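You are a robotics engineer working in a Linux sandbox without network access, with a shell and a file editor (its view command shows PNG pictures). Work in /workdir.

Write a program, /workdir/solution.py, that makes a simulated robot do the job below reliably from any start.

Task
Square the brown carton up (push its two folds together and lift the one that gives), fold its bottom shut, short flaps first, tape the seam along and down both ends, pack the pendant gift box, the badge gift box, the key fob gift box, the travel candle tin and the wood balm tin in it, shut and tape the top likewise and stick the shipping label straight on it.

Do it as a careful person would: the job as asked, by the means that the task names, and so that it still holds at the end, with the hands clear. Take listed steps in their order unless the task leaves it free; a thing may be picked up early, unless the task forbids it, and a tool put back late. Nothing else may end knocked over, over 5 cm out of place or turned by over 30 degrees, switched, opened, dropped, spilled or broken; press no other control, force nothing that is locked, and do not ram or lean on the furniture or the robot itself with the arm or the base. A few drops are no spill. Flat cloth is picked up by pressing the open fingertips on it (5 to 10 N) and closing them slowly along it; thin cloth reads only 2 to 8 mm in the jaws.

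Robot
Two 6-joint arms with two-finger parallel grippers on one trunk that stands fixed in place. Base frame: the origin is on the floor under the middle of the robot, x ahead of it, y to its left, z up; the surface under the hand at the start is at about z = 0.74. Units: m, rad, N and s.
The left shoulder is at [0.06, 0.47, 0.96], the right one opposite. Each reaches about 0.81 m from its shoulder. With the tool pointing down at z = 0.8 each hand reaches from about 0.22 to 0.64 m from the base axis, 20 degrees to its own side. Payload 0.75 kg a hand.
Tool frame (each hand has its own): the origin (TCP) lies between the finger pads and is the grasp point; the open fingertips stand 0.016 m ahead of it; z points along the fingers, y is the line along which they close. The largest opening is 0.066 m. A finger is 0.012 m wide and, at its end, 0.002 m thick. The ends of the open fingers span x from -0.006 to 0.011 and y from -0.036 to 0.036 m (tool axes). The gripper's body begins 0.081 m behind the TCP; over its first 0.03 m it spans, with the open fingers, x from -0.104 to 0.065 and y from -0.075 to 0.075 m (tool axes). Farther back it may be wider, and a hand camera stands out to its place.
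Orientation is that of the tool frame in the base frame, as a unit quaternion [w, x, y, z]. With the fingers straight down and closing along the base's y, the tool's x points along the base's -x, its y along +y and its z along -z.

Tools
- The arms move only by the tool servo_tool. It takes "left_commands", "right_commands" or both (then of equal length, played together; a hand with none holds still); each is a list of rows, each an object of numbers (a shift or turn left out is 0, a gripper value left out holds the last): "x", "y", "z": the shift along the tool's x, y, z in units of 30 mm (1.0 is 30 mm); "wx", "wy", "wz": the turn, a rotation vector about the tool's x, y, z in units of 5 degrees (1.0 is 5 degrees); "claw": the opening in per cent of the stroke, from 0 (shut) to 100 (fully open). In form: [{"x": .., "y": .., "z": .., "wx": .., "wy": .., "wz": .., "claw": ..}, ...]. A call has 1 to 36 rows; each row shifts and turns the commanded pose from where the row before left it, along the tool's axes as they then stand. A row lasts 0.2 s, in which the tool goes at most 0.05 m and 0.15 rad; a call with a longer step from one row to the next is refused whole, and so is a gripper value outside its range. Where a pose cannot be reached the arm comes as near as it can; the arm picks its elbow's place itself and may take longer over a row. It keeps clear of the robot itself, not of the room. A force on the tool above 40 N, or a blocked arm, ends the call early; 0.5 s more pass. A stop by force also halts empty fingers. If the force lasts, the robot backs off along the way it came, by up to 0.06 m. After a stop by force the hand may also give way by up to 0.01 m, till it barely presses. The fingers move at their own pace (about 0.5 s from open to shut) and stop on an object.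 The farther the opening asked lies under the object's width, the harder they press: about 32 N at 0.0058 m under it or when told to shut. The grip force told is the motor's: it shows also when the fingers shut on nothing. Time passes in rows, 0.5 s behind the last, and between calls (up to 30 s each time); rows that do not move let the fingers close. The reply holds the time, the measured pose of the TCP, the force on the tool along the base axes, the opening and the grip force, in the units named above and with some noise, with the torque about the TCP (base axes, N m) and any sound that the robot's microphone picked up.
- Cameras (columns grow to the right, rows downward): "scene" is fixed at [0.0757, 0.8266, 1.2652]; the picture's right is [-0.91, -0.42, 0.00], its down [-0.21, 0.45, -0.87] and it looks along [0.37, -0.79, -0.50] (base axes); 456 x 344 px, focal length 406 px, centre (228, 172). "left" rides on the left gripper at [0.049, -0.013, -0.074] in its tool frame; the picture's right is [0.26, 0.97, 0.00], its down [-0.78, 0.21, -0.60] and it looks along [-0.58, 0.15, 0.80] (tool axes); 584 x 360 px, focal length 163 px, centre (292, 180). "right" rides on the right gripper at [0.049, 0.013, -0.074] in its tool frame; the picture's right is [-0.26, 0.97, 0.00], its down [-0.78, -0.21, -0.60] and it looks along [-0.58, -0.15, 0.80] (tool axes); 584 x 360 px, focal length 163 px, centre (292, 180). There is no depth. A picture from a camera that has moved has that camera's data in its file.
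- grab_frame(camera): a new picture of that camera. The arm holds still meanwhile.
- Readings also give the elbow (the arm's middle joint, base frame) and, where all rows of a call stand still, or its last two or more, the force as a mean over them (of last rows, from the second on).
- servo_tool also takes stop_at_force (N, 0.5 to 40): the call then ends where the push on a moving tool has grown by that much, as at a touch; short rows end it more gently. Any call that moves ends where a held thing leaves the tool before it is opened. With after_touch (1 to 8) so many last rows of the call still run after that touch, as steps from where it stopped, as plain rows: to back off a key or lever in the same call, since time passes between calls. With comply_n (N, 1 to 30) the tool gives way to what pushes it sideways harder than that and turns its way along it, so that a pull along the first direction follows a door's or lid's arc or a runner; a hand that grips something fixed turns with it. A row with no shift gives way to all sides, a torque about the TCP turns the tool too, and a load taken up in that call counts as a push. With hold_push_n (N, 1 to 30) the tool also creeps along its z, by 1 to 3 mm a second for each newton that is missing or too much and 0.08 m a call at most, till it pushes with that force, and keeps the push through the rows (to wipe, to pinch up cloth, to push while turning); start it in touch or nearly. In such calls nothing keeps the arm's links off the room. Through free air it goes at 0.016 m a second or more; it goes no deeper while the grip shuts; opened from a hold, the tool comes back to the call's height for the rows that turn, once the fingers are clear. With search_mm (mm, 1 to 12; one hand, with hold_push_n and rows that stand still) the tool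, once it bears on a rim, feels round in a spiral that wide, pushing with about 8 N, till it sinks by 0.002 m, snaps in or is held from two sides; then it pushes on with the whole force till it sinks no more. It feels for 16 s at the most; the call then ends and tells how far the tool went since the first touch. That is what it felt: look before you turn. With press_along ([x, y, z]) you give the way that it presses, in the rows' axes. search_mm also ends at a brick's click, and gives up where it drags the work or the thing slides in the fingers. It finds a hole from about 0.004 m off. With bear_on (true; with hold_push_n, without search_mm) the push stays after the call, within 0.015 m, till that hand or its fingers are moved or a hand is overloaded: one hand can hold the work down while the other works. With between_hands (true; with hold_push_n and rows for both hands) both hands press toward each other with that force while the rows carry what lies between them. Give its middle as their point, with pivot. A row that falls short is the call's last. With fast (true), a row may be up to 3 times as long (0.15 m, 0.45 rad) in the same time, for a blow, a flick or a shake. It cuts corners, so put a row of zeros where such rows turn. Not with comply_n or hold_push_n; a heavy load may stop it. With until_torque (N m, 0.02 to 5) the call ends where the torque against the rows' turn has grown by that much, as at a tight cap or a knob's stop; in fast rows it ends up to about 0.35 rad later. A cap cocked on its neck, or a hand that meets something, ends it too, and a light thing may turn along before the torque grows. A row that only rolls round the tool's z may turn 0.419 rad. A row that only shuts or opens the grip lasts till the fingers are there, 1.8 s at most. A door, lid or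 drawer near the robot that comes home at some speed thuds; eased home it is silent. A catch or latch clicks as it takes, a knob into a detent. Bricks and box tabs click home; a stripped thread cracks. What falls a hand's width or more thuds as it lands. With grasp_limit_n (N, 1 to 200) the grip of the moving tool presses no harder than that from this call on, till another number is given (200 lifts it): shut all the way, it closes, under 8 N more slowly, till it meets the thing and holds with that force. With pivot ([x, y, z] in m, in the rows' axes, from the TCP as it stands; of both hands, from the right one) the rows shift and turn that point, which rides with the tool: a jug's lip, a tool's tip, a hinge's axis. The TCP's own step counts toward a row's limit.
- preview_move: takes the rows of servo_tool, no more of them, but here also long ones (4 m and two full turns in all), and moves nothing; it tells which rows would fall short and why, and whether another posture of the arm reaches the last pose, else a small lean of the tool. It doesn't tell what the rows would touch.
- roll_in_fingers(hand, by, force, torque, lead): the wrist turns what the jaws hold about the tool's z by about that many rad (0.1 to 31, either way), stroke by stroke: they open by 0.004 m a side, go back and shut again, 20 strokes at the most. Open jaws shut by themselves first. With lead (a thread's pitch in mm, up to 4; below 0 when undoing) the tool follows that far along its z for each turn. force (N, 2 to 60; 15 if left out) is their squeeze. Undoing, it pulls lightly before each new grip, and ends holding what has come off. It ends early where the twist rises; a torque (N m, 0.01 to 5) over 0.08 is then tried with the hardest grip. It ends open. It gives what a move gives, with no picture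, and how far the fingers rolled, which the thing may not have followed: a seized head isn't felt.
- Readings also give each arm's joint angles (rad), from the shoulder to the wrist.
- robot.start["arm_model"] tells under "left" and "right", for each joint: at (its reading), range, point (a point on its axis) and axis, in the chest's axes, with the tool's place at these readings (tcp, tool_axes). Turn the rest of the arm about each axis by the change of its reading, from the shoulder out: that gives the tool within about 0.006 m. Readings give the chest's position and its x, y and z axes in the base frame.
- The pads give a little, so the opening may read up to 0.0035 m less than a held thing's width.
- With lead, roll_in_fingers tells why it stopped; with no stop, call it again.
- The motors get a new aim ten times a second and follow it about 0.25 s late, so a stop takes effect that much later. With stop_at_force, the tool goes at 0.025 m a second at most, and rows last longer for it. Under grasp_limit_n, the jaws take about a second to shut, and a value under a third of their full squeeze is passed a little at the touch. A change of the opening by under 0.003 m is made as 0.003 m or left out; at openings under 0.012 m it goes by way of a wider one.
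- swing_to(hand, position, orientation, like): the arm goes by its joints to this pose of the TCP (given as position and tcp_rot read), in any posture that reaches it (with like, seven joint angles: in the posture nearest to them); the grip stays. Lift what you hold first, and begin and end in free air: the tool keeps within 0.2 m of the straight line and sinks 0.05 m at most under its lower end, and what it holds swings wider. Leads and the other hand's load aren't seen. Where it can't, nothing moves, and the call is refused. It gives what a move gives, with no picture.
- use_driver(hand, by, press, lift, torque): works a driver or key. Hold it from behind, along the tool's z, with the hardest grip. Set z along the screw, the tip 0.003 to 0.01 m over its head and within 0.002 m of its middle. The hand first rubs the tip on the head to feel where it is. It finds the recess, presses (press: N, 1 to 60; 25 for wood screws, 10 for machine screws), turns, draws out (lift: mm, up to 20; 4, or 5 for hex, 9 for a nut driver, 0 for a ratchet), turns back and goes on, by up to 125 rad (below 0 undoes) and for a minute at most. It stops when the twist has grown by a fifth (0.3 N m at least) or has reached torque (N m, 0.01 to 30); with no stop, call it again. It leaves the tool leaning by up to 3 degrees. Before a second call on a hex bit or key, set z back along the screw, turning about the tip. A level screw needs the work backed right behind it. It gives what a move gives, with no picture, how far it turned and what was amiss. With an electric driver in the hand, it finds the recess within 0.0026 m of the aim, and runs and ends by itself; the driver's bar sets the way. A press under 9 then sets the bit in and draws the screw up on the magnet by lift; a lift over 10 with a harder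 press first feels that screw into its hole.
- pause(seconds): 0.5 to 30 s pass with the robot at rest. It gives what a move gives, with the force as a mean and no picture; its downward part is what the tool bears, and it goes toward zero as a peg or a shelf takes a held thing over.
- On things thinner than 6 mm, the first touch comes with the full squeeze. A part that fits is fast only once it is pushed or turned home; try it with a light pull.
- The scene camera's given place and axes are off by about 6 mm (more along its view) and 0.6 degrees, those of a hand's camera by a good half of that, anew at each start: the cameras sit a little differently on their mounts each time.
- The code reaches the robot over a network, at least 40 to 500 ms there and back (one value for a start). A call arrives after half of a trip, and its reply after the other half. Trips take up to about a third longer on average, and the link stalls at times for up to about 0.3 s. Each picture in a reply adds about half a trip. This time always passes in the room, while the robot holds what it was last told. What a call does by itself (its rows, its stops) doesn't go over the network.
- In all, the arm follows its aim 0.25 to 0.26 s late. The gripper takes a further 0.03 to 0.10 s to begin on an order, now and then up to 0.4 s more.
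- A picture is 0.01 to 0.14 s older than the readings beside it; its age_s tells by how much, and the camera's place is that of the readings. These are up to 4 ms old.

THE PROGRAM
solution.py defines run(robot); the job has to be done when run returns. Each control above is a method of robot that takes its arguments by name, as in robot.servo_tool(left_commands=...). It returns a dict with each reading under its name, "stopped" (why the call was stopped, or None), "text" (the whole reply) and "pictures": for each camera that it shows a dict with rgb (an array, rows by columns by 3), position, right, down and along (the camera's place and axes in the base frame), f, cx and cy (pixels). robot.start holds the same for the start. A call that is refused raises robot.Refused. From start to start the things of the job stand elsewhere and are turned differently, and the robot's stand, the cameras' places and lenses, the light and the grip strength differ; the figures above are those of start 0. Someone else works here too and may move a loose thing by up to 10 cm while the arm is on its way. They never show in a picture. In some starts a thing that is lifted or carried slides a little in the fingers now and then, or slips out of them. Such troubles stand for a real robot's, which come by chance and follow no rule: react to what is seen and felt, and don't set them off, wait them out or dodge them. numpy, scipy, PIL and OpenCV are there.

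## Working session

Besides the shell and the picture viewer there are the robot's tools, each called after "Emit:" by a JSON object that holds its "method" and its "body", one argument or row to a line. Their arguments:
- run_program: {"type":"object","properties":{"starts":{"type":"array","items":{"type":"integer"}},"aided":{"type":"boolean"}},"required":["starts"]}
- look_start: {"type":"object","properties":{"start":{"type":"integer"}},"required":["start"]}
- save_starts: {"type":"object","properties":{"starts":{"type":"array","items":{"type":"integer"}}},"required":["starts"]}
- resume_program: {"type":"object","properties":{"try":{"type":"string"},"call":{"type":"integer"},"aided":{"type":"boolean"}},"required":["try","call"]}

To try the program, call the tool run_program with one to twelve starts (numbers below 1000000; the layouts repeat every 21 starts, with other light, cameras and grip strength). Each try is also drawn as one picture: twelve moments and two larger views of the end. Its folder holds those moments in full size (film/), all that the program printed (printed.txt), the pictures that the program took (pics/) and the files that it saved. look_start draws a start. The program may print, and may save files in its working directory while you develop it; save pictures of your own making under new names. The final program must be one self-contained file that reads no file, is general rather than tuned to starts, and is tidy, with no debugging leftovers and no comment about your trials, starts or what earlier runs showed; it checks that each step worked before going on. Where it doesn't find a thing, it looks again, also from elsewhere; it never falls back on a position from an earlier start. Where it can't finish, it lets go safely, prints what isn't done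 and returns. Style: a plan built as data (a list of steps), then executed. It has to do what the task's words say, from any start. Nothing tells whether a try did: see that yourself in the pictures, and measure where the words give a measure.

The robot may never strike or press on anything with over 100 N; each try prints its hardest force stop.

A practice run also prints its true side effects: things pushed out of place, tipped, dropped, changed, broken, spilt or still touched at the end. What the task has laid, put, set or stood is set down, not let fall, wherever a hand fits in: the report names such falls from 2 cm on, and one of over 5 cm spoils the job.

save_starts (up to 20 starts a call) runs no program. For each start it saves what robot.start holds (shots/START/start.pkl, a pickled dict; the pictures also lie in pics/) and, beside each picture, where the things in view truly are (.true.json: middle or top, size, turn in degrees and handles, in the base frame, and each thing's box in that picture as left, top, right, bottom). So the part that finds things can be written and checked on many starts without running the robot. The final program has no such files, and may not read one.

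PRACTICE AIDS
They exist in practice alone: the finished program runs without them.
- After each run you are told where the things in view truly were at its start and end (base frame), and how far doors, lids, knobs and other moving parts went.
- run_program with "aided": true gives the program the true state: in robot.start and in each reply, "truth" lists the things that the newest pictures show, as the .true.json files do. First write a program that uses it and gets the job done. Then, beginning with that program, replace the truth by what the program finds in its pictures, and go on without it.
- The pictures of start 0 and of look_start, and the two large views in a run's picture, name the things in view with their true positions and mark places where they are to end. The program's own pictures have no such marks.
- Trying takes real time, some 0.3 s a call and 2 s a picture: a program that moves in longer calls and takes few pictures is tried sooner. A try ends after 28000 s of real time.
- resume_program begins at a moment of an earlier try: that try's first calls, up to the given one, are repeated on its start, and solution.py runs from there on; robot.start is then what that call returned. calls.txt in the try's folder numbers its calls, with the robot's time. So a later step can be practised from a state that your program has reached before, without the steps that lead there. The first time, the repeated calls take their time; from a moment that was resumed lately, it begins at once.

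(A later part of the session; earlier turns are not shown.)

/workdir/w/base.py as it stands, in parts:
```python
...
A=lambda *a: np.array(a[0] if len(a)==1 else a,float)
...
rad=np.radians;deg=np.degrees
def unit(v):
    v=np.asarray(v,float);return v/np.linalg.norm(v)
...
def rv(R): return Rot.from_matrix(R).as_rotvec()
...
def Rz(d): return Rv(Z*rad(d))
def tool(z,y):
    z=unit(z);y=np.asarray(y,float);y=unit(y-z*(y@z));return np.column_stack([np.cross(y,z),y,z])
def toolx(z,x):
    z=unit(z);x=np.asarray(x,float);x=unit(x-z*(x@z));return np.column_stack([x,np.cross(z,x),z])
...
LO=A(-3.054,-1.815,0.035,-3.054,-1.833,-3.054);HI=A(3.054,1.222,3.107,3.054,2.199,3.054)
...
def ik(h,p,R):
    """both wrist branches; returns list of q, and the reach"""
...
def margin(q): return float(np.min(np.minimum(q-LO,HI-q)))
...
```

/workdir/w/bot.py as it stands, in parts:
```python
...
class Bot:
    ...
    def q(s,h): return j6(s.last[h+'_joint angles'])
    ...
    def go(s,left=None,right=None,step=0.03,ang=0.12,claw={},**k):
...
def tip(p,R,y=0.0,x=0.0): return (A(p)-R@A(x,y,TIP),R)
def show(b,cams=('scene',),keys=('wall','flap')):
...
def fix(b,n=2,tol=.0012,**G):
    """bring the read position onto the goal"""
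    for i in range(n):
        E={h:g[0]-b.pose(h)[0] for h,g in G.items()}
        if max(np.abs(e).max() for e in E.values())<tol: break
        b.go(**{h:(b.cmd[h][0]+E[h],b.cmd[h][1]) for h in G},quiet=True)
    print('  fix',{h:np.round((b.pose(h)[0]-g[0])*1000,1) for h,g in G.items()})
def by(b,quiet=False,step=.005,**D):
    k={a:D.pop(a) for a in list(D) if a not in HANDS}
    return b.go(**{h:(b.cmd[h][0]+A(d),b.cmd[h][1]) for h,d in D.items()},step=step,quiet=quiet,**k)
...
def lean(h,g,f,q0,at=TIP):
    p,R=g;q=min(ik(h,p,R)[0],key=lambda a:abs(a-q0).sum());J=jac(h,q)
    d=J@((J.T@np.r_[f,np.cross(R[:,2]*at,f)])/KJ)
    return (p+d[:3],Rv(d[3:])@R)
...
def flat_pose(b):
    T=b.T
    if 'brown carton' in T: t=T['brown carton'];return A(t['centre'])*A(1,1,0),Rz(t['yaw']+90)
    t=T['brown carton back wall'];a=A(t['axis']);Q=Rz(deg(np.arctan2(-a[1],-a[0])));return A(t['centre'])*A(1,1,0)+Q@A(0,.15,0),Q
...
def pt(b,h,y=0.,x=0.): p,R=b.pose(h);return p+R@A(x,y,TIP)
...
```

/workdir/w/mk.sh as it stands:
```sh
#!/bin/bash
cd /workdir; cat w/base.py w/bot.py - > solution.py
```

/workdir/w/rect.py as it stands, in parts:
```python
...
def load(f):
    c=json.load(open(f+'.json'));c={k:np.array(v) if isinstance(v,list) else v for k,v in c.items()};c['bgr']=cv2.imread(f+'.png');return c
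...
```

View /workdir/w/a.png

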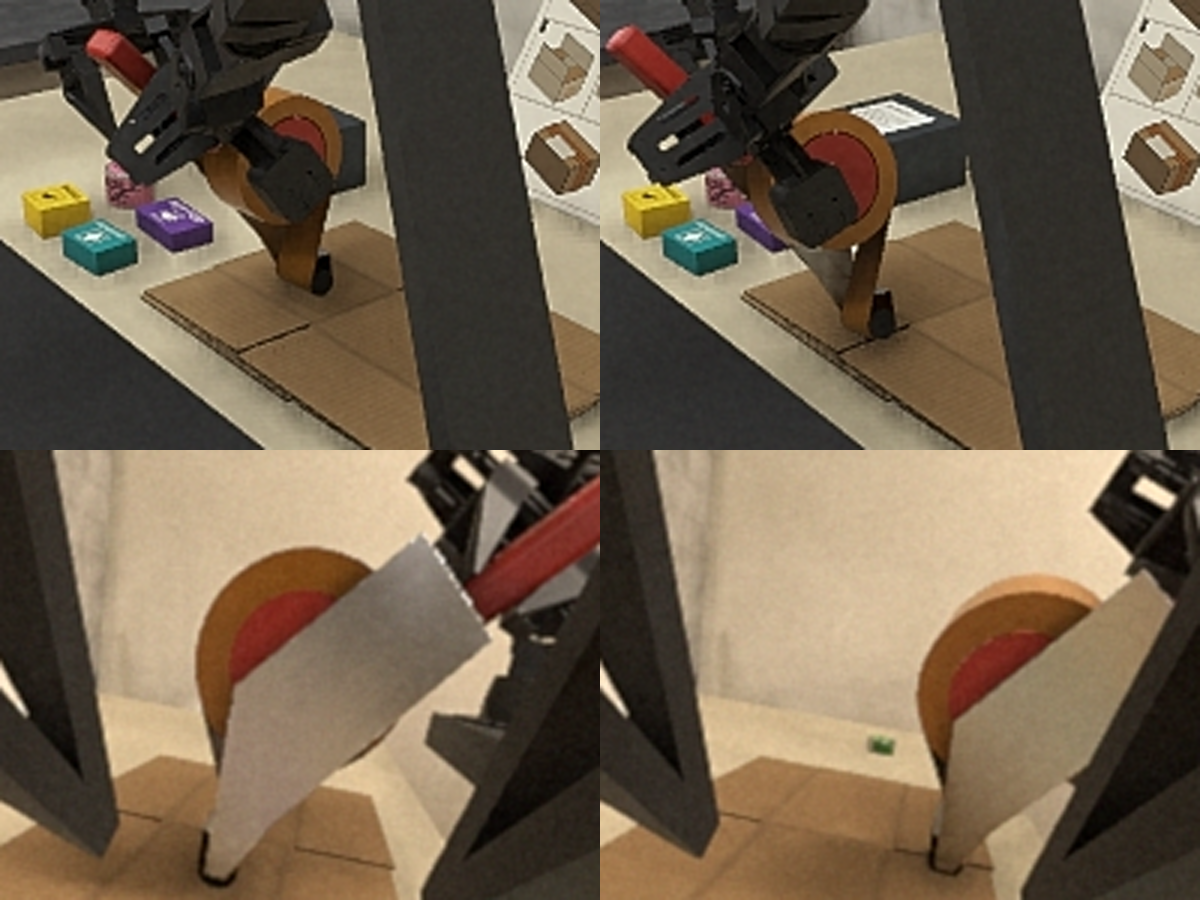

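```bash
cd /workdir; cat > w/s1.py <<'E'
exec(open('/workdir/w/base.py').read())
ROLLER=A(.230,-.041,0)
def path(c,psi,beta,side,top,ug=.045):
    d=Rz(psi)@X;out=[]
    for s,z,t in[(-.125,-.045,0),(-.125,.012,0),(-.06,.012,15),(0,.012,30),(.06,.012,40),(.125,.012,55),(.125,-.05,58),(.125,-.05,30)]:
        u=-Z*np.cos(rad(t))-d*np.sin(rad(t));v=-d*np.cos(rad(t))+Z*np.sin(rad(t));G=np.column_stack([u,v,np.cross(u,v)])
        p=A(c[0],c[1],z+top)+d*s+G@(A(ug,0,0)-ROLLER)
        zt=G@A(np.cos(rad(beta)),0,-np.sin(rad(beta)));xt=side*G@A(np.sin(rad(beta)),0,np.cos(rad(beta)))
        out.append((p,toolx(zt,xt)))
    return out
def score(h,P):
    best=(-9,0,0)
    for br in(0,1):
        Q=[ik(h,p,R) for p,R in P];q=[a[0][br] for a in Q]
        jump=max(np.abs(a-b).max() for a,b in zip(q,q[1:]))
        m=min(margin(a) for a in q);r=max(a[1] for a in Q)
        sc=min(m,(0.598-r)*8,1.6-jump,min(abs(a[4]) for a in q))
        if sc>best[0]: best=(sc,m,r,br,jump)
    return best
if __name__=='__main__':
  for beta,side in((60,-1),(80,-1),(60,1)):
    print('beta',beta,'side',side,'  psi:',list(range(90,196,15)))
    for cx in(.38,.44):
      for cy in(.05,0,-.05,-.1):
        print(' c',cx,cy,'\t',' '.join('%5.2f'%min(score('right',path((cx,cy),psi,beta,side,top))[0] for top in(.845,.921)) for psi in range(90,196,15)))
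E
python3 w/s1.py; python3 - <<'E'
import json,glob
for s in(0,1,2,3,4):
    T={}
    for f in glob.glob(f'/workdir/shots/{s}/pics/*.true.json'):
        for t in json.load(open(f)): T[t['name']]=t
    print(s,[(n.split()[0][:4],*t['centre'][:2],t.get('yaw')) for n,t in T.items() if 'flap' not in n and 'wall' not in n and 'centre' in t])
E
```

```text
beta 60 side -1   psi: [90, 105, 120, 135, 150, 165, 180, 195]
 c 0.38 0.05 	 -2.29 -1.77 -1.16 -3.89 -4.01 -3.84 -3.37 -3.28
 c 0.38 0 	 -1.90 -1.38 -0.77 -3.71 -3.72 -3.76 -2.97 -3.36
 c 0.38 -0.05 	 -1.52 -0.99 -0.39 -3.56 -3.49 -3.41 -3.34 -3.43
 c 0.38 -0.1 	 -1.13 -0.61 -3.71 -3.53 -3.30 -3.08 -3.58 -0.29
 c 0.44 0.05 	 -2.38 -1.83 -1.18 -3.95 -3.91 -3.74 -3.44 -1.23
 c 0.44 0 	 -2.00 -1.44 -0.80 -3.83 -3.73 -3.45 -3.57 -1.03
 c 0.44 -0.05 	 -1.62 -1.06 -0.96 -3.76 -3.56 -3.15 -3.39 -0.85
 c 0.44 -0.1 	 -1.25 -0.67 -3.65 -3.81 -3.49 -2.99 -3.35 -0.70
beta 80 side -1   psi: [90, 105, 120, 135, 150, 165, 180, 195]
 c 0.38 0.05 	 -1.79 -1.25 -0.64 -3.65 -3.76 -3.81 -4.12 -0.63
 c 0.38 0 	 -1.40 -0.86 -0.25 -3.66 -3.73 -3.90 -4.16 -0.42
 c 0.38 -0.05 	 -1.01 -0.47  0.11 -3.70 -3.75 -3.98 -4.20 -0.24
 c 0.38 -0.1 	 -0.63 -0.08 -3.74 -3.76 -3.78 -4.04 -0.06 -0.08
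 c 0.44 0.05 	 -1.88 -1.31 -0.67 -3.48 -3.55 -3.98 -0.52 -1.02
 c 0.44 0 	 -1.49 -0.92 -0.28 -3.61 -3.69 -4.04 -0.34 -0.82
 c 0.44 -0.05 	 -1.11 -0.53 -0.05 -3.73 -3.78 -4.08 -0.18 -0.65
 c 0.44 -0.1 	 -0.73 -0.17 -3.70 -3.85 -3.86 -4.12 -0.05 -0.50
beta 60 side 1   psi: [90, 105, 120, 135, 150, 165, 180, 195]
 c 0.38 0.05 	 -2.29 -1.77 -1.16 -0.48  0.23 -0.12 -0.71 -0.87
 c 0.38 0 	 -1.90 -1.38 -0.77 -0.10  0.12 -0.64 -0.96 -0.65
 c 0.38 -0.05 	 -1.52 -0.99 -0.39 -0.46 -0.54 -0.20 -2.00 -0.46
 c 0.38 -0.1 	 -1.13 -0.61 -1.22 -0.57 -1.07 -0.68 -1.90 -0.29
 c 0.44 0.05 	 -2.38 -1.83 -1.18 -0.47  0.12 -0.33 -1.79 -1.23
 c 0.44 0 	 -2.00 -1.44 -0.80 -0.09 -0.08 -1.12 -1.78 -1.03
 c 0.44 -0.05 	 -1.62 -1.06 -0.96 -0.03 -0.60 -1.06 -1.47 -0.85
 c 0.44 -0.1 	 -1.25 -0.67 -0.21  0.13 -1.07 -0.60 -1.35 -0.70Traceback (most recent call last):
  File "<stdin>", line 5, in <module>
TypeError: string indices must be integers, not 'str'
```

```bash
cd /workdir; cat > w/s1.py <<'E'
exec(open('/workdir/w/base.py').read())
ROLLER=A(.230,-.041,0)
KEY=np.array([(-.125,-.04,3),(-.125,.012,3),(0,.012,25),(.125,.012,42),(.125,-.045,42),(.125,-.045,22)])
FINE=np.vstack([np.linspace(a,b,4,endpoint=False) for a,b in zip(KEY,KEY[1:])]+[KEY[-1:]])
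def path(c,psi,beta,side,top,ug=.045):
    d=Rz(psi)@X;out=[]
    for s,z,t in FINE:
        u=-Z*np.cos(rad(t))-d*np.sin(rad(t));v=-d*np.cos(rad(t))+Z*np.sin(rad(t));G=np.column_stack([u,v,np.cross(u,v)])
        p=A(c[0],c[1],z+top)+d*s+G@(A(ug,0,0)-ROLLER)
        zt=G@A(np.cos(rad(beta)),0,-np.sin(rad(beta)));xt=side*G@A(np.sin(rad(beta)),0,np.cos(rad(beta)))
        out.append((p,toolx(zt,xt)))
    return out
def score(h,P,verbose=False):
    best=(-9,'');Q=[ik(h,p,R) for p,R in P];r=max(a[1] for a in Q)
    for br in(0,1):
        q=np.unwrap(np.array([a[0][br] for a in Q]),axis=0)
        for j in(3,5):
            q[:,j]-=2*np.pi*np.round((q[:,j].max()+q[:,j].min())/4/np.pi)
        M=np.minimum(q-LO,HI-q).min(0)
        sc=min([(M.min(),str(M.argmin()+1)),((0.598-r)*8,'r'),(np.abs(q[:,4]).min(),'s')])
        if verbose: print(br,sc,'\n',np.round(q[::4],2))
        best=max(best,sc)
    return best
if __name__=='__main__':
  for beta,side,ug,PS in((60,-1,.045,range(105,211,15)),(60,1,.045,range(105,211,15)),(85,-1,.045,range(90,196,15)),(85,1,.045,range(90,196,15)),(30,1,.02,range(105,211,15))):
    print('beta',beta,'side',side,'  psi:',list(PS))
    for cx in(.38,.44):
      for cy in(.05,0,-.05,-.1):
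        print(' c',cx,cy,'\t',' '.join('%5.2f%s'%min(score('right',path((cx,cy),psi,beta,side,top,ug)) for top in(.845,.921)) for psi in PS))
E
python3 w/s1.py; python3 - <<'E'
import json,glob
for s in(0,1,2,3,4):
    T={}
    for f in glob.glob(f'/workdir/shots/{s}/pics/*.true.json'):
        J=json.load(open(f))
        for t in (J if isinstance(J,list) else J['things']): T[t['name']]=t
    print(s,[(n.replace('brown ','').split()[0][:4],*t['centre'][:2],t.get('yaw')) for n,t in T.items() if 'flap' not in n and 'wall' not in n and 'centre' in t])
E
```

```text
beta 60 side -1   psi: [105, 120, 135, 150, 165, 180, 195, 210]
 c 0.38 0.05 	 -1.49r -0.92r -0.30r -1.134 -1.094 -1.124 -0.77r -1.17r
 c 0.38 0 	 -1.11r -0.54r -1.276 -1.324 -1.204 -1.034 -0.55r -0.94r
 c 0.38 -0.05 	 -0.73r -0.16r -1.416 -1.434 -1.314 -1.586 -0.36r -0.73r
 c 0.38 -0.1 	 -0.35r  0.06s -1.526 -1.474 -1.454 -1.496 -0.19r -0.54r
 c 0.44 0.05 	 -1.55r -0.96r -0.544 -0.974 -0.944 -1.766 -1.13r -1.53r
 c 0.44 0 	 -1.18r -0.58r -1.094 -1.154 -1.074 -1.546 -0.93r -1.31r
 c 0.44 -0.05 	 -0.80r -0.21r -1.336 -1.264 -1.354 -1.406 -0.75r -1.12r
 c 0.44 -0.1 	 -0.43r -1.366 -1.466 -1.334 -1.244 -0.20r -0.59r -0.94r
beta 60 side 1   psi: [105, 120, 135, 150, 165, 180, 195, 210]
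 c 0.38 0.05 	 -1.49r -0.92r -0.30r  0.23s  0.10r -0.34r -0.77r -1.17r
 c 0.38 0 	 -1.11r -0.54r  0.07r  0.18s  0.08s -0.13r -0.55r -0.94r
 c 0.38 -0.05 	 -0.73r -0.16r  0.14s  0.11s  0.06s -1.726 -0.36r -0.73r
 c 0.38 -0.1 	 -0.35r  0.06s  0.14s  0.07s  0.04s -1.846 -0.19r -0.54r
 c 0.44 0.05 	 -1.55r -0.96r -0.32r  0.16r -0.26r -1.506 -1.13r -1.53r
 c 0.44 0 	 -1.18r -0.58r  0.05r  0.19s -0.07r -1.696 -0.93r -1.31r
 c 0.44 -0.05 	 -0.80r -0.21r  0.19s  0.14s  0.07s -1.876 -0.75r -1.12r
 c 0.44 -0.1 	 -0.43r  0.03s  0.13s  0.07s  0.08s -0.20r -0.59r -0.94r
beta 85 side -1   psi: [90, 105, 120, 135, 150, 165, 180, 195]
 c 0.38 0.05 	 -1.41r -0.90r -0.32r -0.146 -1.106 -0.584 -0.02r -0.52r
 c 0.38 0 	 -1.03r -0.51r  0.06r -0.416 -1.096 -0.504  0.18r -0.30r
 c 0.38 -0.05 	 -0.64r -0.12r  0.144 -0.646 -1.064 -0.434  0.294 -0.12r
 c 0.38 -0.1 	 -0.26r  0.26r -0.026 -0.826 -1.004 -0.364  0.384  0.04r
 c 0.44 0.05 	 -1.50r -0.96r -0.37r -0.556 -1.154 -0.234 -0.41r -0.90r
 c 0.44 0 	 -1.12r -0.58r  0.01r -0.726 -0.984 -0.124 -0.22r -0.70r
 c 0.44 -0.05 	 -0.75r -0.20r  0.026 -0.856 -0.854 -0.054 -0.06r -0.53r
 c 0.44 -0.1 	 -0.37r  0.18r -0.236 -0.956 -0.754  0.034  0.07r -0.38r
beta 85 side 1   psi: [90, 105, 120, 135, 150, 165, 180, 195]
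 c 0.38 0.05 	 -1.41r -0.90r -0.32r  0.28s  0.26s  0.34s -0.02r -0.52r
 c 0.38 0 	 -1.03r -0.51r  0.06r  0.31s  0.32s  0.40s  0.18r -0.30r
 c 0.38 -0.05 	 -0.64r -0.12r  0.39s  0.34s  0.36s  0.44s  0.36r -0.12r
 c 0.38 -0.1 	 -0.26r  0.26r  0.36s  0.35s  0.39s  0.45s  0.423  0.04r
 c 0.44 0.05 	 -1.50r -0.96r -0.37r  0.21s  0.23s  0.10r -0.41r -0.90r
 c 0.44 0 	 -1.12r -0.58r  0.01r  0.27s  0.30s  0.28r -0.22r -0.70r
 c 0.44 -0.05 	 -0.75r -0.20r  0.33s  0.31s  0.35s  0.44r -0.06r -0.53r
 c 0.44 -0.1 	 -0.37r  0.18r  0.35s  0.34s  0.40s  0.49s  0.07r -0.38r
beta 30 side 1   psi: [105, 120, 135, 150, 165, 180, 195, 210]
 c 0.38 0.05 	 -2.34r -1.83r -1.24r -0.60r -0.68r -0.99r -1.30r -1.57r
 c 0.38 0 	 -1.97r -1.46r -0.88r -0.24r -0.46r -0.77r -1.06r -1.32r
 c 0.38 -0.05 	 -1.60r -1.09r -0.51r  0.03r -0.27r -0.57r -0.85r -1.09r
 c 0.38 -0.1 	 -1.23r -0.72r -0.15r  0.19r -0.10r -0.39r -0.65r -0.88r
 c 0.44 0.05 	 -2.43r -1.88r -1.26r -0.68r -0.99r -1.31r -1.61r -1.88r
 c 0.44 0 	 -2.06r -1.51r -0.90r -0.48r -0.79r -1.10r -1.39r -1.64r
 c 0.44 -0.05 	 -1.69r -1.15r -0.53r -0.30r -0.61r -0.91r -1.19r -1.43r
 c 0.44 -0.1 	 -1.34r -0.78r -0.18r -0.15r -0.45r -0.74r -1.01r -1.23r
0 [('cart', 0.369, 0.123, -97.0), ('pend', 0.305, 0.301, -88.0), ('badg', 0.337, 0.39, -115.0), ('key', 0.374, 0.298, -90.0), ('trav', 0.453, 0.42, -74.0), ('wood', 0.322, -0.409, -76.0), ('ship', 0.559, 0.384, -76.0), ('labe', 0.584, 0.39, -76.0)]
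1 [('cart', 0.396, 0.104, -77.0), ('pend', 0.313, 0.293, -87.0), ('badg', 0.294, 0.399, -114.0), ('key', 0.428, 0.289, -84.0), ('trav', 0.387, 0.386, -90.0), ('wood', 0.414, -0.441, -93.0), ('ship', 0.516, 0.389, -98.0), ('labe', 0.542, 0.386, -98.0)]
2 [('cart', 0.48, 0.103, -115.0), ('pend', 0.355, 0.309, -100.0), ('badg', 0.441, 0.414, -115.0), ('key', 0.484, 0.3, -106.0), ('trav', 0.577, 0.385, -77.0), ('wood', 0.595, -0.412, -123.0), ('ship', 0.675, 0.254, -87.0)]
3 [('cart', 0.391, 0.121, -74.0), ('pend', 0.346, 0.309, -72.0), ('badg', 0.292, 0.403, -103.0), ('key', 0.441, 0.336, -98.0), ('trav', 0.418, 0.423, -100.0), ('wood', 0.551, -0.4, -93.0), ('ship', 0.555, 0.34, -60.0), ('labe', 0.577, 0.353, -60.0)]
4 [('cart', 0.425, 0.105, -90.0), ('pend', 0.31, 0.295, -86.0), ('badg', 0.315, 0.39, -96.0), ('key', 0.395, 0.3, -93.0), ('trav', 0.405, 0.4, -90.0), ('wood', 0.435, -0.39, -90.0), ('ship', 0.54, 0.34, -90.0), ('labe', 0.566, 0.34, -90.0)]
```

```bash
cd /workdir; cat >> w/bot.py <<'E'
RL=lambda t: tool([0,-np.sin(rad(t)),-np.cos(rad(t))],Y)
RR=lambda t: tool([0,np.sin(rad(t)),-np.cos(rad(t))],Y)
def opening(b,C=A(.425,.105,0),Q=np.eye(3),top=66):
    L=lambda y,z,t=32: tip(C+Q@A(0,.11+y,z),Q@RL(t))
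    R=lambda y,z,t=20: tip(C+Q@A(0,-.26+y,z),Q@RR(t),y=-0.033)
    tl=lambda: pt(b,'left');tr=lambda: pt(b,'right',-.033)
    b.go(left=L(.012,.86),right=R(-.015,.86),claw={'left':0},quiet=True)
    b.go(left=L(.012,.76),right=R(-.015,.76),quiet=True)
    b.go(left=L(.012,.724),right=R(-.015,.728),quiet=True,step=.005)
    zl,zr=tl()[2],tr()[2];print(zl,zr,b.F('left'),b.F('right'))
    b.go(left=L(.012,zl-.005),right=R(-.015,.77),quiet=True)
    b.go(right=R(-.01,zr+.009),quiet=True)
    fix(b,right=R(-.008,zr+.009),n=3,tol=.0005)
    by(b,right=Q@A(0,.024,0),quiet=True)
    c=dict(b.cmd)
    arc=lambda th: A(0,.15*(1-np.cos(rad(th))),.15*(np.sin(rad(th))-np.sin(rad(2))))
    def to(S,up=.014):
        P=[]
        for th,F in S:
            d=arc(th);u=Q@unit(A(0,.37,0)-d);g=(c['right'][0]+Q@d+Z*(up if th>2 else 0),c['right'][1])
            P.append((lean('left',c['left'],-u*F*.6*A(1,1,0),b.q('left')),lean('right',g,u*F,b.q('right'))))
        b.go(left=[p[0] for p in P],right=[p[1] for p in P],step=.008,quiet=True)
        print(th,F,'R',np.round((tr()-C-Q@(A(0,-.26,zr)+arc(th)))*1000),b.F('right'),'L',np.round((tl()-C-Q@A(0,.11,zl))*1000),b.F('left'),b.last['stopped'])
        show(b,('scene',),())
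    to([(2,8),(7,10),(7,22)])
    to([(12,16),(20,8),(30,4)])
    to([(t,2) for t in range(36,top+1,6)])
    to([(t,-1) for t in range(top,top-29,-7)],0)
    return zl,zr
E
w/mk.sh <<'E'
def run(robot):
    b=Bot(robot)
    zl,zr=opening(b)
    by(b,left=[0,.02,.12],step=.02,quiet=True);show(b,('left','right'),())
    C,Q=flat_pose(b);print(C)
    RP=toolx([.7,-.0,-.7],-Z)
    b.go(left=tip(C+Q@A(-.16,0,.86),Q@RP),claw={'left':100},quiet=True)
    b.go(left=[tip(C+Q@A(-.145,0,.765),Q@RP),tip(C+Q@A(-.108,0,.76),Q@RP)],quiet=True,step=.015)
    b.go(left=tip(C+Q@A(-.108,0,zl-.006),Q@RP),step=.005);show(b,('left',),())
    P=lambda th: tip(C+Q@A(0,-.11-.138*np.cos(rad(th))-.004,zr+.004+.138*np.sin(rad(th))),Q@RR(35),y=-.033)
    for S in(range(40,91,5),range(90,116,5),range(115,79,-5)):
        b.go(right=[P(t) for t in S],step=.012);show(b,('scene',),())
    by(b,left=[-.04,0,.05],right=[0,-.04,.03],step=.02,quiet=True);show(b,('scene','left'),())
E
```

```text
(no output)
```

Emit:
{"method": "run_program", "body": {
  "starts": [14],
  "aided": true
}}

```text
start 14: the program ran to its end; ended at 59 s after 33 calls; force stops 0; side effects: none; picture: runs/024_start14/film.png
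truly, at the start (base frame, m): brown carton middle [0.425, 0.105, 0.742], turned -90.0 degrees; pendant gift box middle [0.31, 0.295, 0.753], turned -86.0 degrees; brown carton inside top [0.38, 0.105, 0.818], turned -90.0 degrees; badge gift box middle [0.315, 0.39, 0.756], turned -96.0 degrees; key fob gift box middle [0.395, 0.3, 0.751], turned -93.0 degrees; travel candle tin middle [0.405, 0.4, 0.759], turned -90.0 degrees; wood balm tin middle [0.435, -0.39, 0.752], turned -90.0 degrees; shipping label middle [0.54, 0.34, 0.815], turned -90.0 degrees; brown carton back bottom flap middle [0.336, -0.045, 0.751], turned to 0.0 degrees (shut 90.0, open 0.0); brown carton right bottom flap middle [0.34, -0.08, 0.744], turned to -0.0 degrees (shut 90.0, open 0.0); brown carton front bottom flap middle [0.336, 0.105, 0.742], turned to 0.0 degrees (shut 90.0, open 0.0); brown carton back wall middle [0.425, -0.045, 0.751], turned to 178.0 degrees (shut 90.0, open 0.0); brown carton left bottom flap middle [0.34, 0.14, 0.748], turned to 0.0 degrees (shut 90.0, open 0.0); brown carton left wall middle [0.425, 0.14, 0.748], turned to 2.0 degrees (shut 90.0, open 0.0); brown carton back top flap middle [0.514, -0.045, 0.751], turned to 0.0 degrees (shut 90.0, open 0.0); label feeder middle [0.566, 0.34, 0.777], turned -90.0 degrees
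truly, at the end (base frame, m): brown carton middle [0.423, 0.125, 0.742], turned -89.0 degrees; pendant gift box middle [0.31, 0.295, 0.753], turned -86.0 degrees; brown carton inside top [0.379, 0.124, 0.818], turned -89.0 degrees; badge gift box middle [0.315, 0.39, 0.756], turned -96.0 degrees; key fob gift box middle [0.395, 0.3, 0.751], turned -93.0 degrees; travel candle tin middle [0.405, 0.4, 0.759], turned -90.0 degrees; wood balm tin middle [0.435, -0.39, 0.752], turned -90.0 degrees; shipping label middle [0.54, 0.34, 0.815], turned -90.0 degrees; brown carton back wall middle [0.427, -0.015, 0.799], turned to 159.2 degrees (shut 90.0, open 0.0); brown carton left bottom flap middle [0.337, 0.164, 0.772], turned to -0.0 degrees (shut 90.0, open 0.0); brown carton front bottom flap middle [0.334, 0.123, 0.742], turned to 0.0 degrees (shut 90.0, open 0.0); brown carton back top flap middle [0.515, -0.013, 0.799], turned to 0.0 degrees (shut 90.0, open 0.0); brown carton back bottom flap middle [0.338, -0.017, 0.799], turned to 0.0 degrees (shut 90.0, open 0.0); brown carton right wall middle [0.428, -0.056, 0.769], turned to 20.8 degrees (shut 90.0, open 0.0); brown carton right bottom flap middle [0.343, -0.058, 0.768], turned to -0.0 degrees (shut 90.0, open 0.0); brown carton left wall middle [0.422, 0.166, 0.772], turned to 20.8 degrees (shut 90.0, open 0.0)
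truly, parts that move: brown carton back bottom flap turns from 90 (shut) to 0 (open) degrees: 0 at the start, 0 to 0 on the way, 0 at the end; brown carton right bottom flap turns from 90 (shut) to 0 (open) degrees: -0 at the start, -0 to -0 on the way, -0 at the end; brown carton front bottom flap turns from 90 (shut) to 0 (open) degrees: 0 at the start, 0 to 0 on the way, 0 at the end; brown carton back wall turns from 90 (shut) to 0 (open) degrees: 178 at the start, 119.4 to 178 on the way, 159.2 at the end; brown carton left bottom flap turns from 90 (shut) to 0 (open) degrees: 0 at the start, 0 to 0 on the way, -0 at the end; brown carton left wall turns from 90 (shut) to 0 (open) degrees: 2 at the start, 2 to 60.6 on the way, 20.8 at the end; brown carton back top flap turns from 90 (shut) to 0 (open) degrees: 0 at the start, 0 to 0 on the way, 0 at the end; brown carton left top flap turns from 90 (shut) to 0 (open) degrees: 0 at the start, 0 to 0 on the way, -0 at the end
0.7404186431097528 0.7411476383522392 [-16.8  12.7  33.6] [-7.7 -8.8 21.8]
  fix {'right': array([ 1.2,  2. , -0.4])}
7 22 R [ 3. 15. 15.] [ -1.7 -23.2  -2.1] L [ 4. 18.  7.] [ 0.3 18.2 -1.5] None
   >> 11 C [0.425, 0.121, 0.742] yaw -89.0 tilt 0; lewa 10; bawa 170.1; ribo -0; leto -0; lebo -0; babo -0; bato -0; frto 0
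30 4 R [2. 3. 6.] [-0.1 -8.1 -3.8] L [ 4. 19.  7.] [ 2.7  5.7 -2.3] None
   >> 13 C [0.425, 0.122, 0.755] yaw -89.0 tilt 7; lewa 12; bawa 168; ribo -0; leto -0; lebo -0; babo -0; bato -0; frto 0
66 2 R [ 4.  9. 23.] [ -6.6 -10.5  -0.6] L [ 5. 19.  7.] [ 1.1  4.4 -1.4] None
   >> 15 C [0.426, 0.119, 0.75] yaw -88.0 tilt 4; lewa 60.6; bawa 119.4; riwa 60.6; leto -0; lebo -0; babo -0; ribo -0; bato -0
38 -1 R [ 6.  6. -0.] [ 8.1  4.3 -0.9] L [ 4. 16.  8.] [ 1.8  1.1 -1.3] None
   >> 17 C [0.426, 0.119, 0.742] yaw -88.0 tilt 0; lewa 34; riwa 34; bawa 146; leto -0; ribo -0; lebo -0; babo 0; bato 0
   >> 20 C [0.423, 0.125, 0.742] yaw -89.0 tilt 0; bawa 159.2; riwa 20.8; ribo -0; babo 0; bato 0; lewa 20.8; leto -0; lebo -0
[0.423 0.125 0.   ]
23 l goal [0.304 0.123 0.746] err [-38.2  -1.1  80.6] [-1.4 -0.8 -0.2] F [-0.7 -1.2  2. ] gap 0.066  t 40.1
   >> 24 C [0.423, 0.125, 0.742] yaw -89.0 tilt 0; bawa 159.2; riwa 20.8; lebo -0; frbo 0; ribo -0; babo 0; bato 0; lewa 20.8
25 r goal [0.425 0.029 0.915] err [ 6.4 -4.4 17.6] [ 0.9  0.2 -1.3] F [-8.1 -7.7 -1.5] gap 0.066  t 46.4
   >> 26 C [0.423, 0.125, 0.742] yaw -89.0 tilt 0; lebo -0; frbo 0; bawa 159.2; babo 0; bato 0; lewa 20.8; riwa 20.8; ribo -0
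27 r goal [0.424 0.087 0.902] err [ 8.3 -3.6 18.4] [ 0.6  0.3 -1.3] F [ -8.9 -11.7  -0.9] gap 0.066  t 50.3
   >> 28 C [0.423, 0.125, 0.742] yaw -89.0 tilt 0; lebo -0; frbo 0; babo 0; bawa 159.2; lewa 20.8; bato 0; leto -0; frto 0
29 r goal [0.425 0.005 0.913] err [ 5.5 -1.6  4.3] [-0.1  1.1 -1. ] F [ 9.2  8.  -1.2] gap 0.066  t 54.9
   >> 30 C [0.423, 0.125, 0.742] yaw -89.0 tilt 0; lebo -0; frbo 0; bawa 159.2; bato 0; babo 0; riwa 20.8; lewa 20.8; ribo -0
   >> 33 C [0.423, 0.125, 0.742] yaw -89.0 tilt 0; bawa 159.2; lebo -0; frbo 0; bato 0; babo 0; riwa 20.8; ribo -0; lewa 20.8
```

```bash
cd /workdir; grep -n "" runs/024_start14/calls.txt | sed -n 12,18p; cat >> w/bot.py <<'E'
def probe(b,h,*G):
    p0,R0=b.cmd[h];rr=[]
    for p,R in G:
        d=R0.T@(p-p0)/0.03;w=deg(rv(R0.T@R))/5;rr.append(dict(zip(('x','y','z','wx','wy','wz'),map(float,(*d,*w)))));p0,R0=p,R
    r=b.r.preview_move(**{h+'_commands':rr});print('PREVIEW',np.round(p,2),r['text'][:420])
E
w/mk.sh <<'E'
def run(robot):
    b=Bot(robot);c=dict(b.cmd)
    out=[]
    def cyc(tag):
        P=[(c['right'][0]+A(0,-.15*(np.cos(rad(t))-.5),.15*(np.sin(rad(t))-.866)),c['right'][1]) for t in range(60,14,-5)]
        show(b,('scene',),());b.go(right=P,quiet=True);show(b,('scene',),());print(tag)
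        b.go(right=P[::-1],quiet=True)
    robot.pause(seconds=30);cyc('30 s')
    cyc('again')
    by(b,left=[0,.02,.15],right=[0,-.12,0],step=.02,quiet=True)
    for x in(.34,.30):
        for y in(.12,-.05):
            for R in(toolx([.7,0,-.7],-Z),toolx([.7,0,-.7],Z),toolx([.5,-.5,-.7],-Z)): probe(b,'left',tip(A(x+.1,y,.86),R),tip(A(x,y,.745),R))
E
```

```text
12:12 21.5 s servo_tool
13:13 22.0 s grab_frame
14:14 25.5 s servo_tool
15:15 25.9 s grab_frame
16:16 29.9 s servo_tool
17:17 30.4 s grab_frame
18:18 32.9 s servo_tool
```

Emit:
{"method": "resume_program", "body": {
  "try": "024_start14",
  "call": 14,
  "aided": true
}}

```text
start 14: the program ran to its end; ended at 79 s after 22 calls; force stops 0; side effects: none; picture: runs/025_start14/film.png
truly, at the start (base frame, m): brown carton middle [0.425, 0.105, 0.742], turned -90.0 degrees; pendant gift box middle [0.31, 0.295, 0.753], turned -86.0 degrees; brown carton inside top [0.38, 0.105, 0.818], turned -90.0 degrees; badge gift box middle [0.315, 0.39, 0.756], turned -96.0 degrees; key fob gift box middle [0.395, 0.3, 0.751], turned -93.0 degrees; travel candle tin middle [0.405, 0.4, 0.759], turned -90.0 degrees; wood balm tin middle [0.435, -0.39, 0.752], turned -90.0 degrees; shipping label middle [0.54, 0.34, 0.815], turned -90.0 degrees; brown carton back bottom flap middle [0.336, -0.045, 0.751], turned to 0.0 degrees (shut 90.0, open 0.0); brown carton right bottom flap middle [0.34, -0.08, 0.744], turned to -0.0 degrees (shut 90.0, open 0.0); brown carton front bottom flap middle [0.336, 0.105, 0.742], turned to 0.0 degrees (shut 90.0, open 0.0); brown carton back wall middle [0.425, -0.045, 0.751], turned to 178.0 degrees (shut 90.0, open 0.0); brown carton left bottom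 flap middle [0.34, 0.14, 0.748], turned to 0.0 degrees (shut 90.0, open 0.0); brown carton left wall middle [0.425, 0.14, 0.748], turned to 2.0 degrees (shut 90.0, open 0.0); brown carton back top flap middle [0.514, -0.045, 0.751], turned to 0.0 degrees (shut 90.0, open 0.0); label feeder middle [0.566, 0.34, 0.777], turned -90.0 degrees
truly, at the end (base frame, m): brown carton middle [0.423, 0.14, 0.742], turned -90.0 degrees; pendant gift box middle [0.31, 0.295, 0.753], turned -86.0 degrees; brown carton inside top [0.379, 0.14, 0.818], turned -90.0 degrees; badge gift box middle [0.315, 0.39, 0.756], turned -96.0 degrees; key fob gift box middle [0.395, 0.3, 0.751], turned -93.0 degrees; travel candle tin middle [0.405, 0.4, 0.759], turned -90.0 degrees; wood balm tin middle [0.435, -0.39, 0.752], turned -90.0 degrees; shipping label middle [0.54, 0.34, 0.815], turned -90.0 degrees; brown carton left wall middle [0.423, 0.182, 0.775], turned to 23.4 degrees (shut 90.0, open 0.0); brown carton left bottom flap middle [0.338, 0.182, 0.775], turned to -0.0 degrees (shut 90.0, open 0.0); brown carton left top flap middle [0.508, 0.182, 0.775], turned to -0.0 degrees (shut 90.0, open 0.0); brown carton right wall middle [0.423, -0.04, 0.772], turned to 23.4 degrees (shut 90.0, open 0.0); brown carton back wall middle [0.423, 0.002, 0.805], turned to 156.6 degrees (shut 90.0, open 0.0); brown carton right top flap middle [0.508, -0.04, 0.772], turned to -0.0 degrees (shut 90.0, open 0.0); brown carton right bottom flap middle [0.338, -0.04, 0.772], turned to -0.0 degrees (shut 90.0, open 0.0); brown carton back top flap middle [0.512, 0.002, 0.805], turned to 0.0 degrees (shut 90.0, open 0.0)
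truly, parts that move: brown carton back bottom flap turns from 90 (shut) to 0 (open) degrees: 0 at the start, 0 to 0 on the way, 0 at the end; brown carton right bottom flap turns from 90 (shut) to 0 (open) degrees: -0 at the start, -0 to -0 on the way, -0 at the end; brown carton front bottom flap turns from 90 (shut) to 0 (open) degrees: 0 at the start, 0 to 0 on the way, 0 at the end; brown carton back wall turns from 90 (shut) to 0 (open) degrees: 178 at the start, 116.5 to 178 on the way, 156.6 at the end; brown carton left bottom flap turns from 90 (shut) to 0 (open) degrees: 0 at the start, 0 to 0 on the way, -0 at the end; brown carton left wall turns from 90 (shut) to 0 (open) degrees: 2 at the start, 2 to 63.5 on the way, 23.4 at the end; brown carton back top flap turns from 90 (shut) to 0 (open) degrees: 0 at the start, 0 to 0 on the way, 0 at the end; brown carton left top flap turns from 90 (shut) to 0 (open) degrees: 0 at the start, 0 to 0 on the way, -0 at the end
   >> 1 C [0.426, 0.116, 0.748] yaw -88.0 tilt 3; lewa 63.5; bawa 116.5; riwa 63.5; leto -0; lebo -0; babo 0; bato 0; ribo -0
   >> 3 C [0.426, 0.122, 0.742] yaw -88.0 tilt 0; lewa 25.8; bawa 154.2; leto 0; ribo -0; lebo 0; babo 0; bato 0; frto 0
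30 s
   >> 5 C [0.427, 0.119, 0.75] yaw -89.0 tilt 4; lewa 60.6; bawa 119.5; riwa 60.6; leto 0; lebo 0; babo 0; ribo -0; bato 0
   >> 7 C [0.425, 0.126, 0.742] yaw -88.0 tilt 0; lewa 25.9; bawa 154.2; leto 0; ribo -0; lebo 0; babo 0; bato 0; frto 0
again
PREVIEW [0.33 0.12 0.76] every row is in reach
PREVIEW [0.33 0.12 0.76] left hand would fall short: row 1, 2 (row 1: joint 4 at its end (1 is at the shoulder); short by 0.064 m and 1.222 rad; no clear posture reaches the last pose from here; it does with the tool turned by [-0.244, 0.367, -0.279] rad about the base axes)
PREVIEW [0.33 0.13 0.76] left hand would fall short: row 1, 2 (row 1: the arm can't take that pose from this posture; short by 0.004 m and 0.035 rad; another posture of the arm reaches the last pose)
PREVIEW [ 0.33 -0.05  0.76] every row is in reach
PREVIEW [ 0.33 -0.05  0.76] left hand would fall short: row 1, 2 (row 1: joint 4 at its end (1 is at the shoulder); short by 0.155 m and 1.431 rad; no clear posture reaches the last pose from here)
PREVIEW [ 0.33 -0.04  0.76] every row is in reach
PREVIEW [0.29 0.12 0.76] left hand would fall short: row 2 (row 2: the arm would meet the robot's body; short by 0.007 m and 0.0 rad; another posture of the arm reaches the last pose)
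PREVIEW [0.29 0.12 0.76] left hand would fall short: row 1, 2 (row 1: joint 4 at its end (1 is at the shoulder); short by 0.069 m and 1.292 rad; no clear posture reaches the last pose from here)
PREVIEW [0.29 0.13 0.76] left hand would fall short: row 1, 2 (row 1: the arm can't take that pose from this posture; short by 0.012 m and 0.087 rad; another posture of the arm reaches the last pose)
PREVIEW [ 0.29 -0.05  0.76] every row is in reach
PREVIEW [ 0.29 -0.05  0.76] left hand would fall short: row 1, 2 (row 1: joint 4 at its end (1 is at the shoulder); short by 0.161 m and 1.466 rad; no clear posture reaches the last pose from here)
PREVIEW [ 0.29 -0.04  0.76] every row is in reach
```

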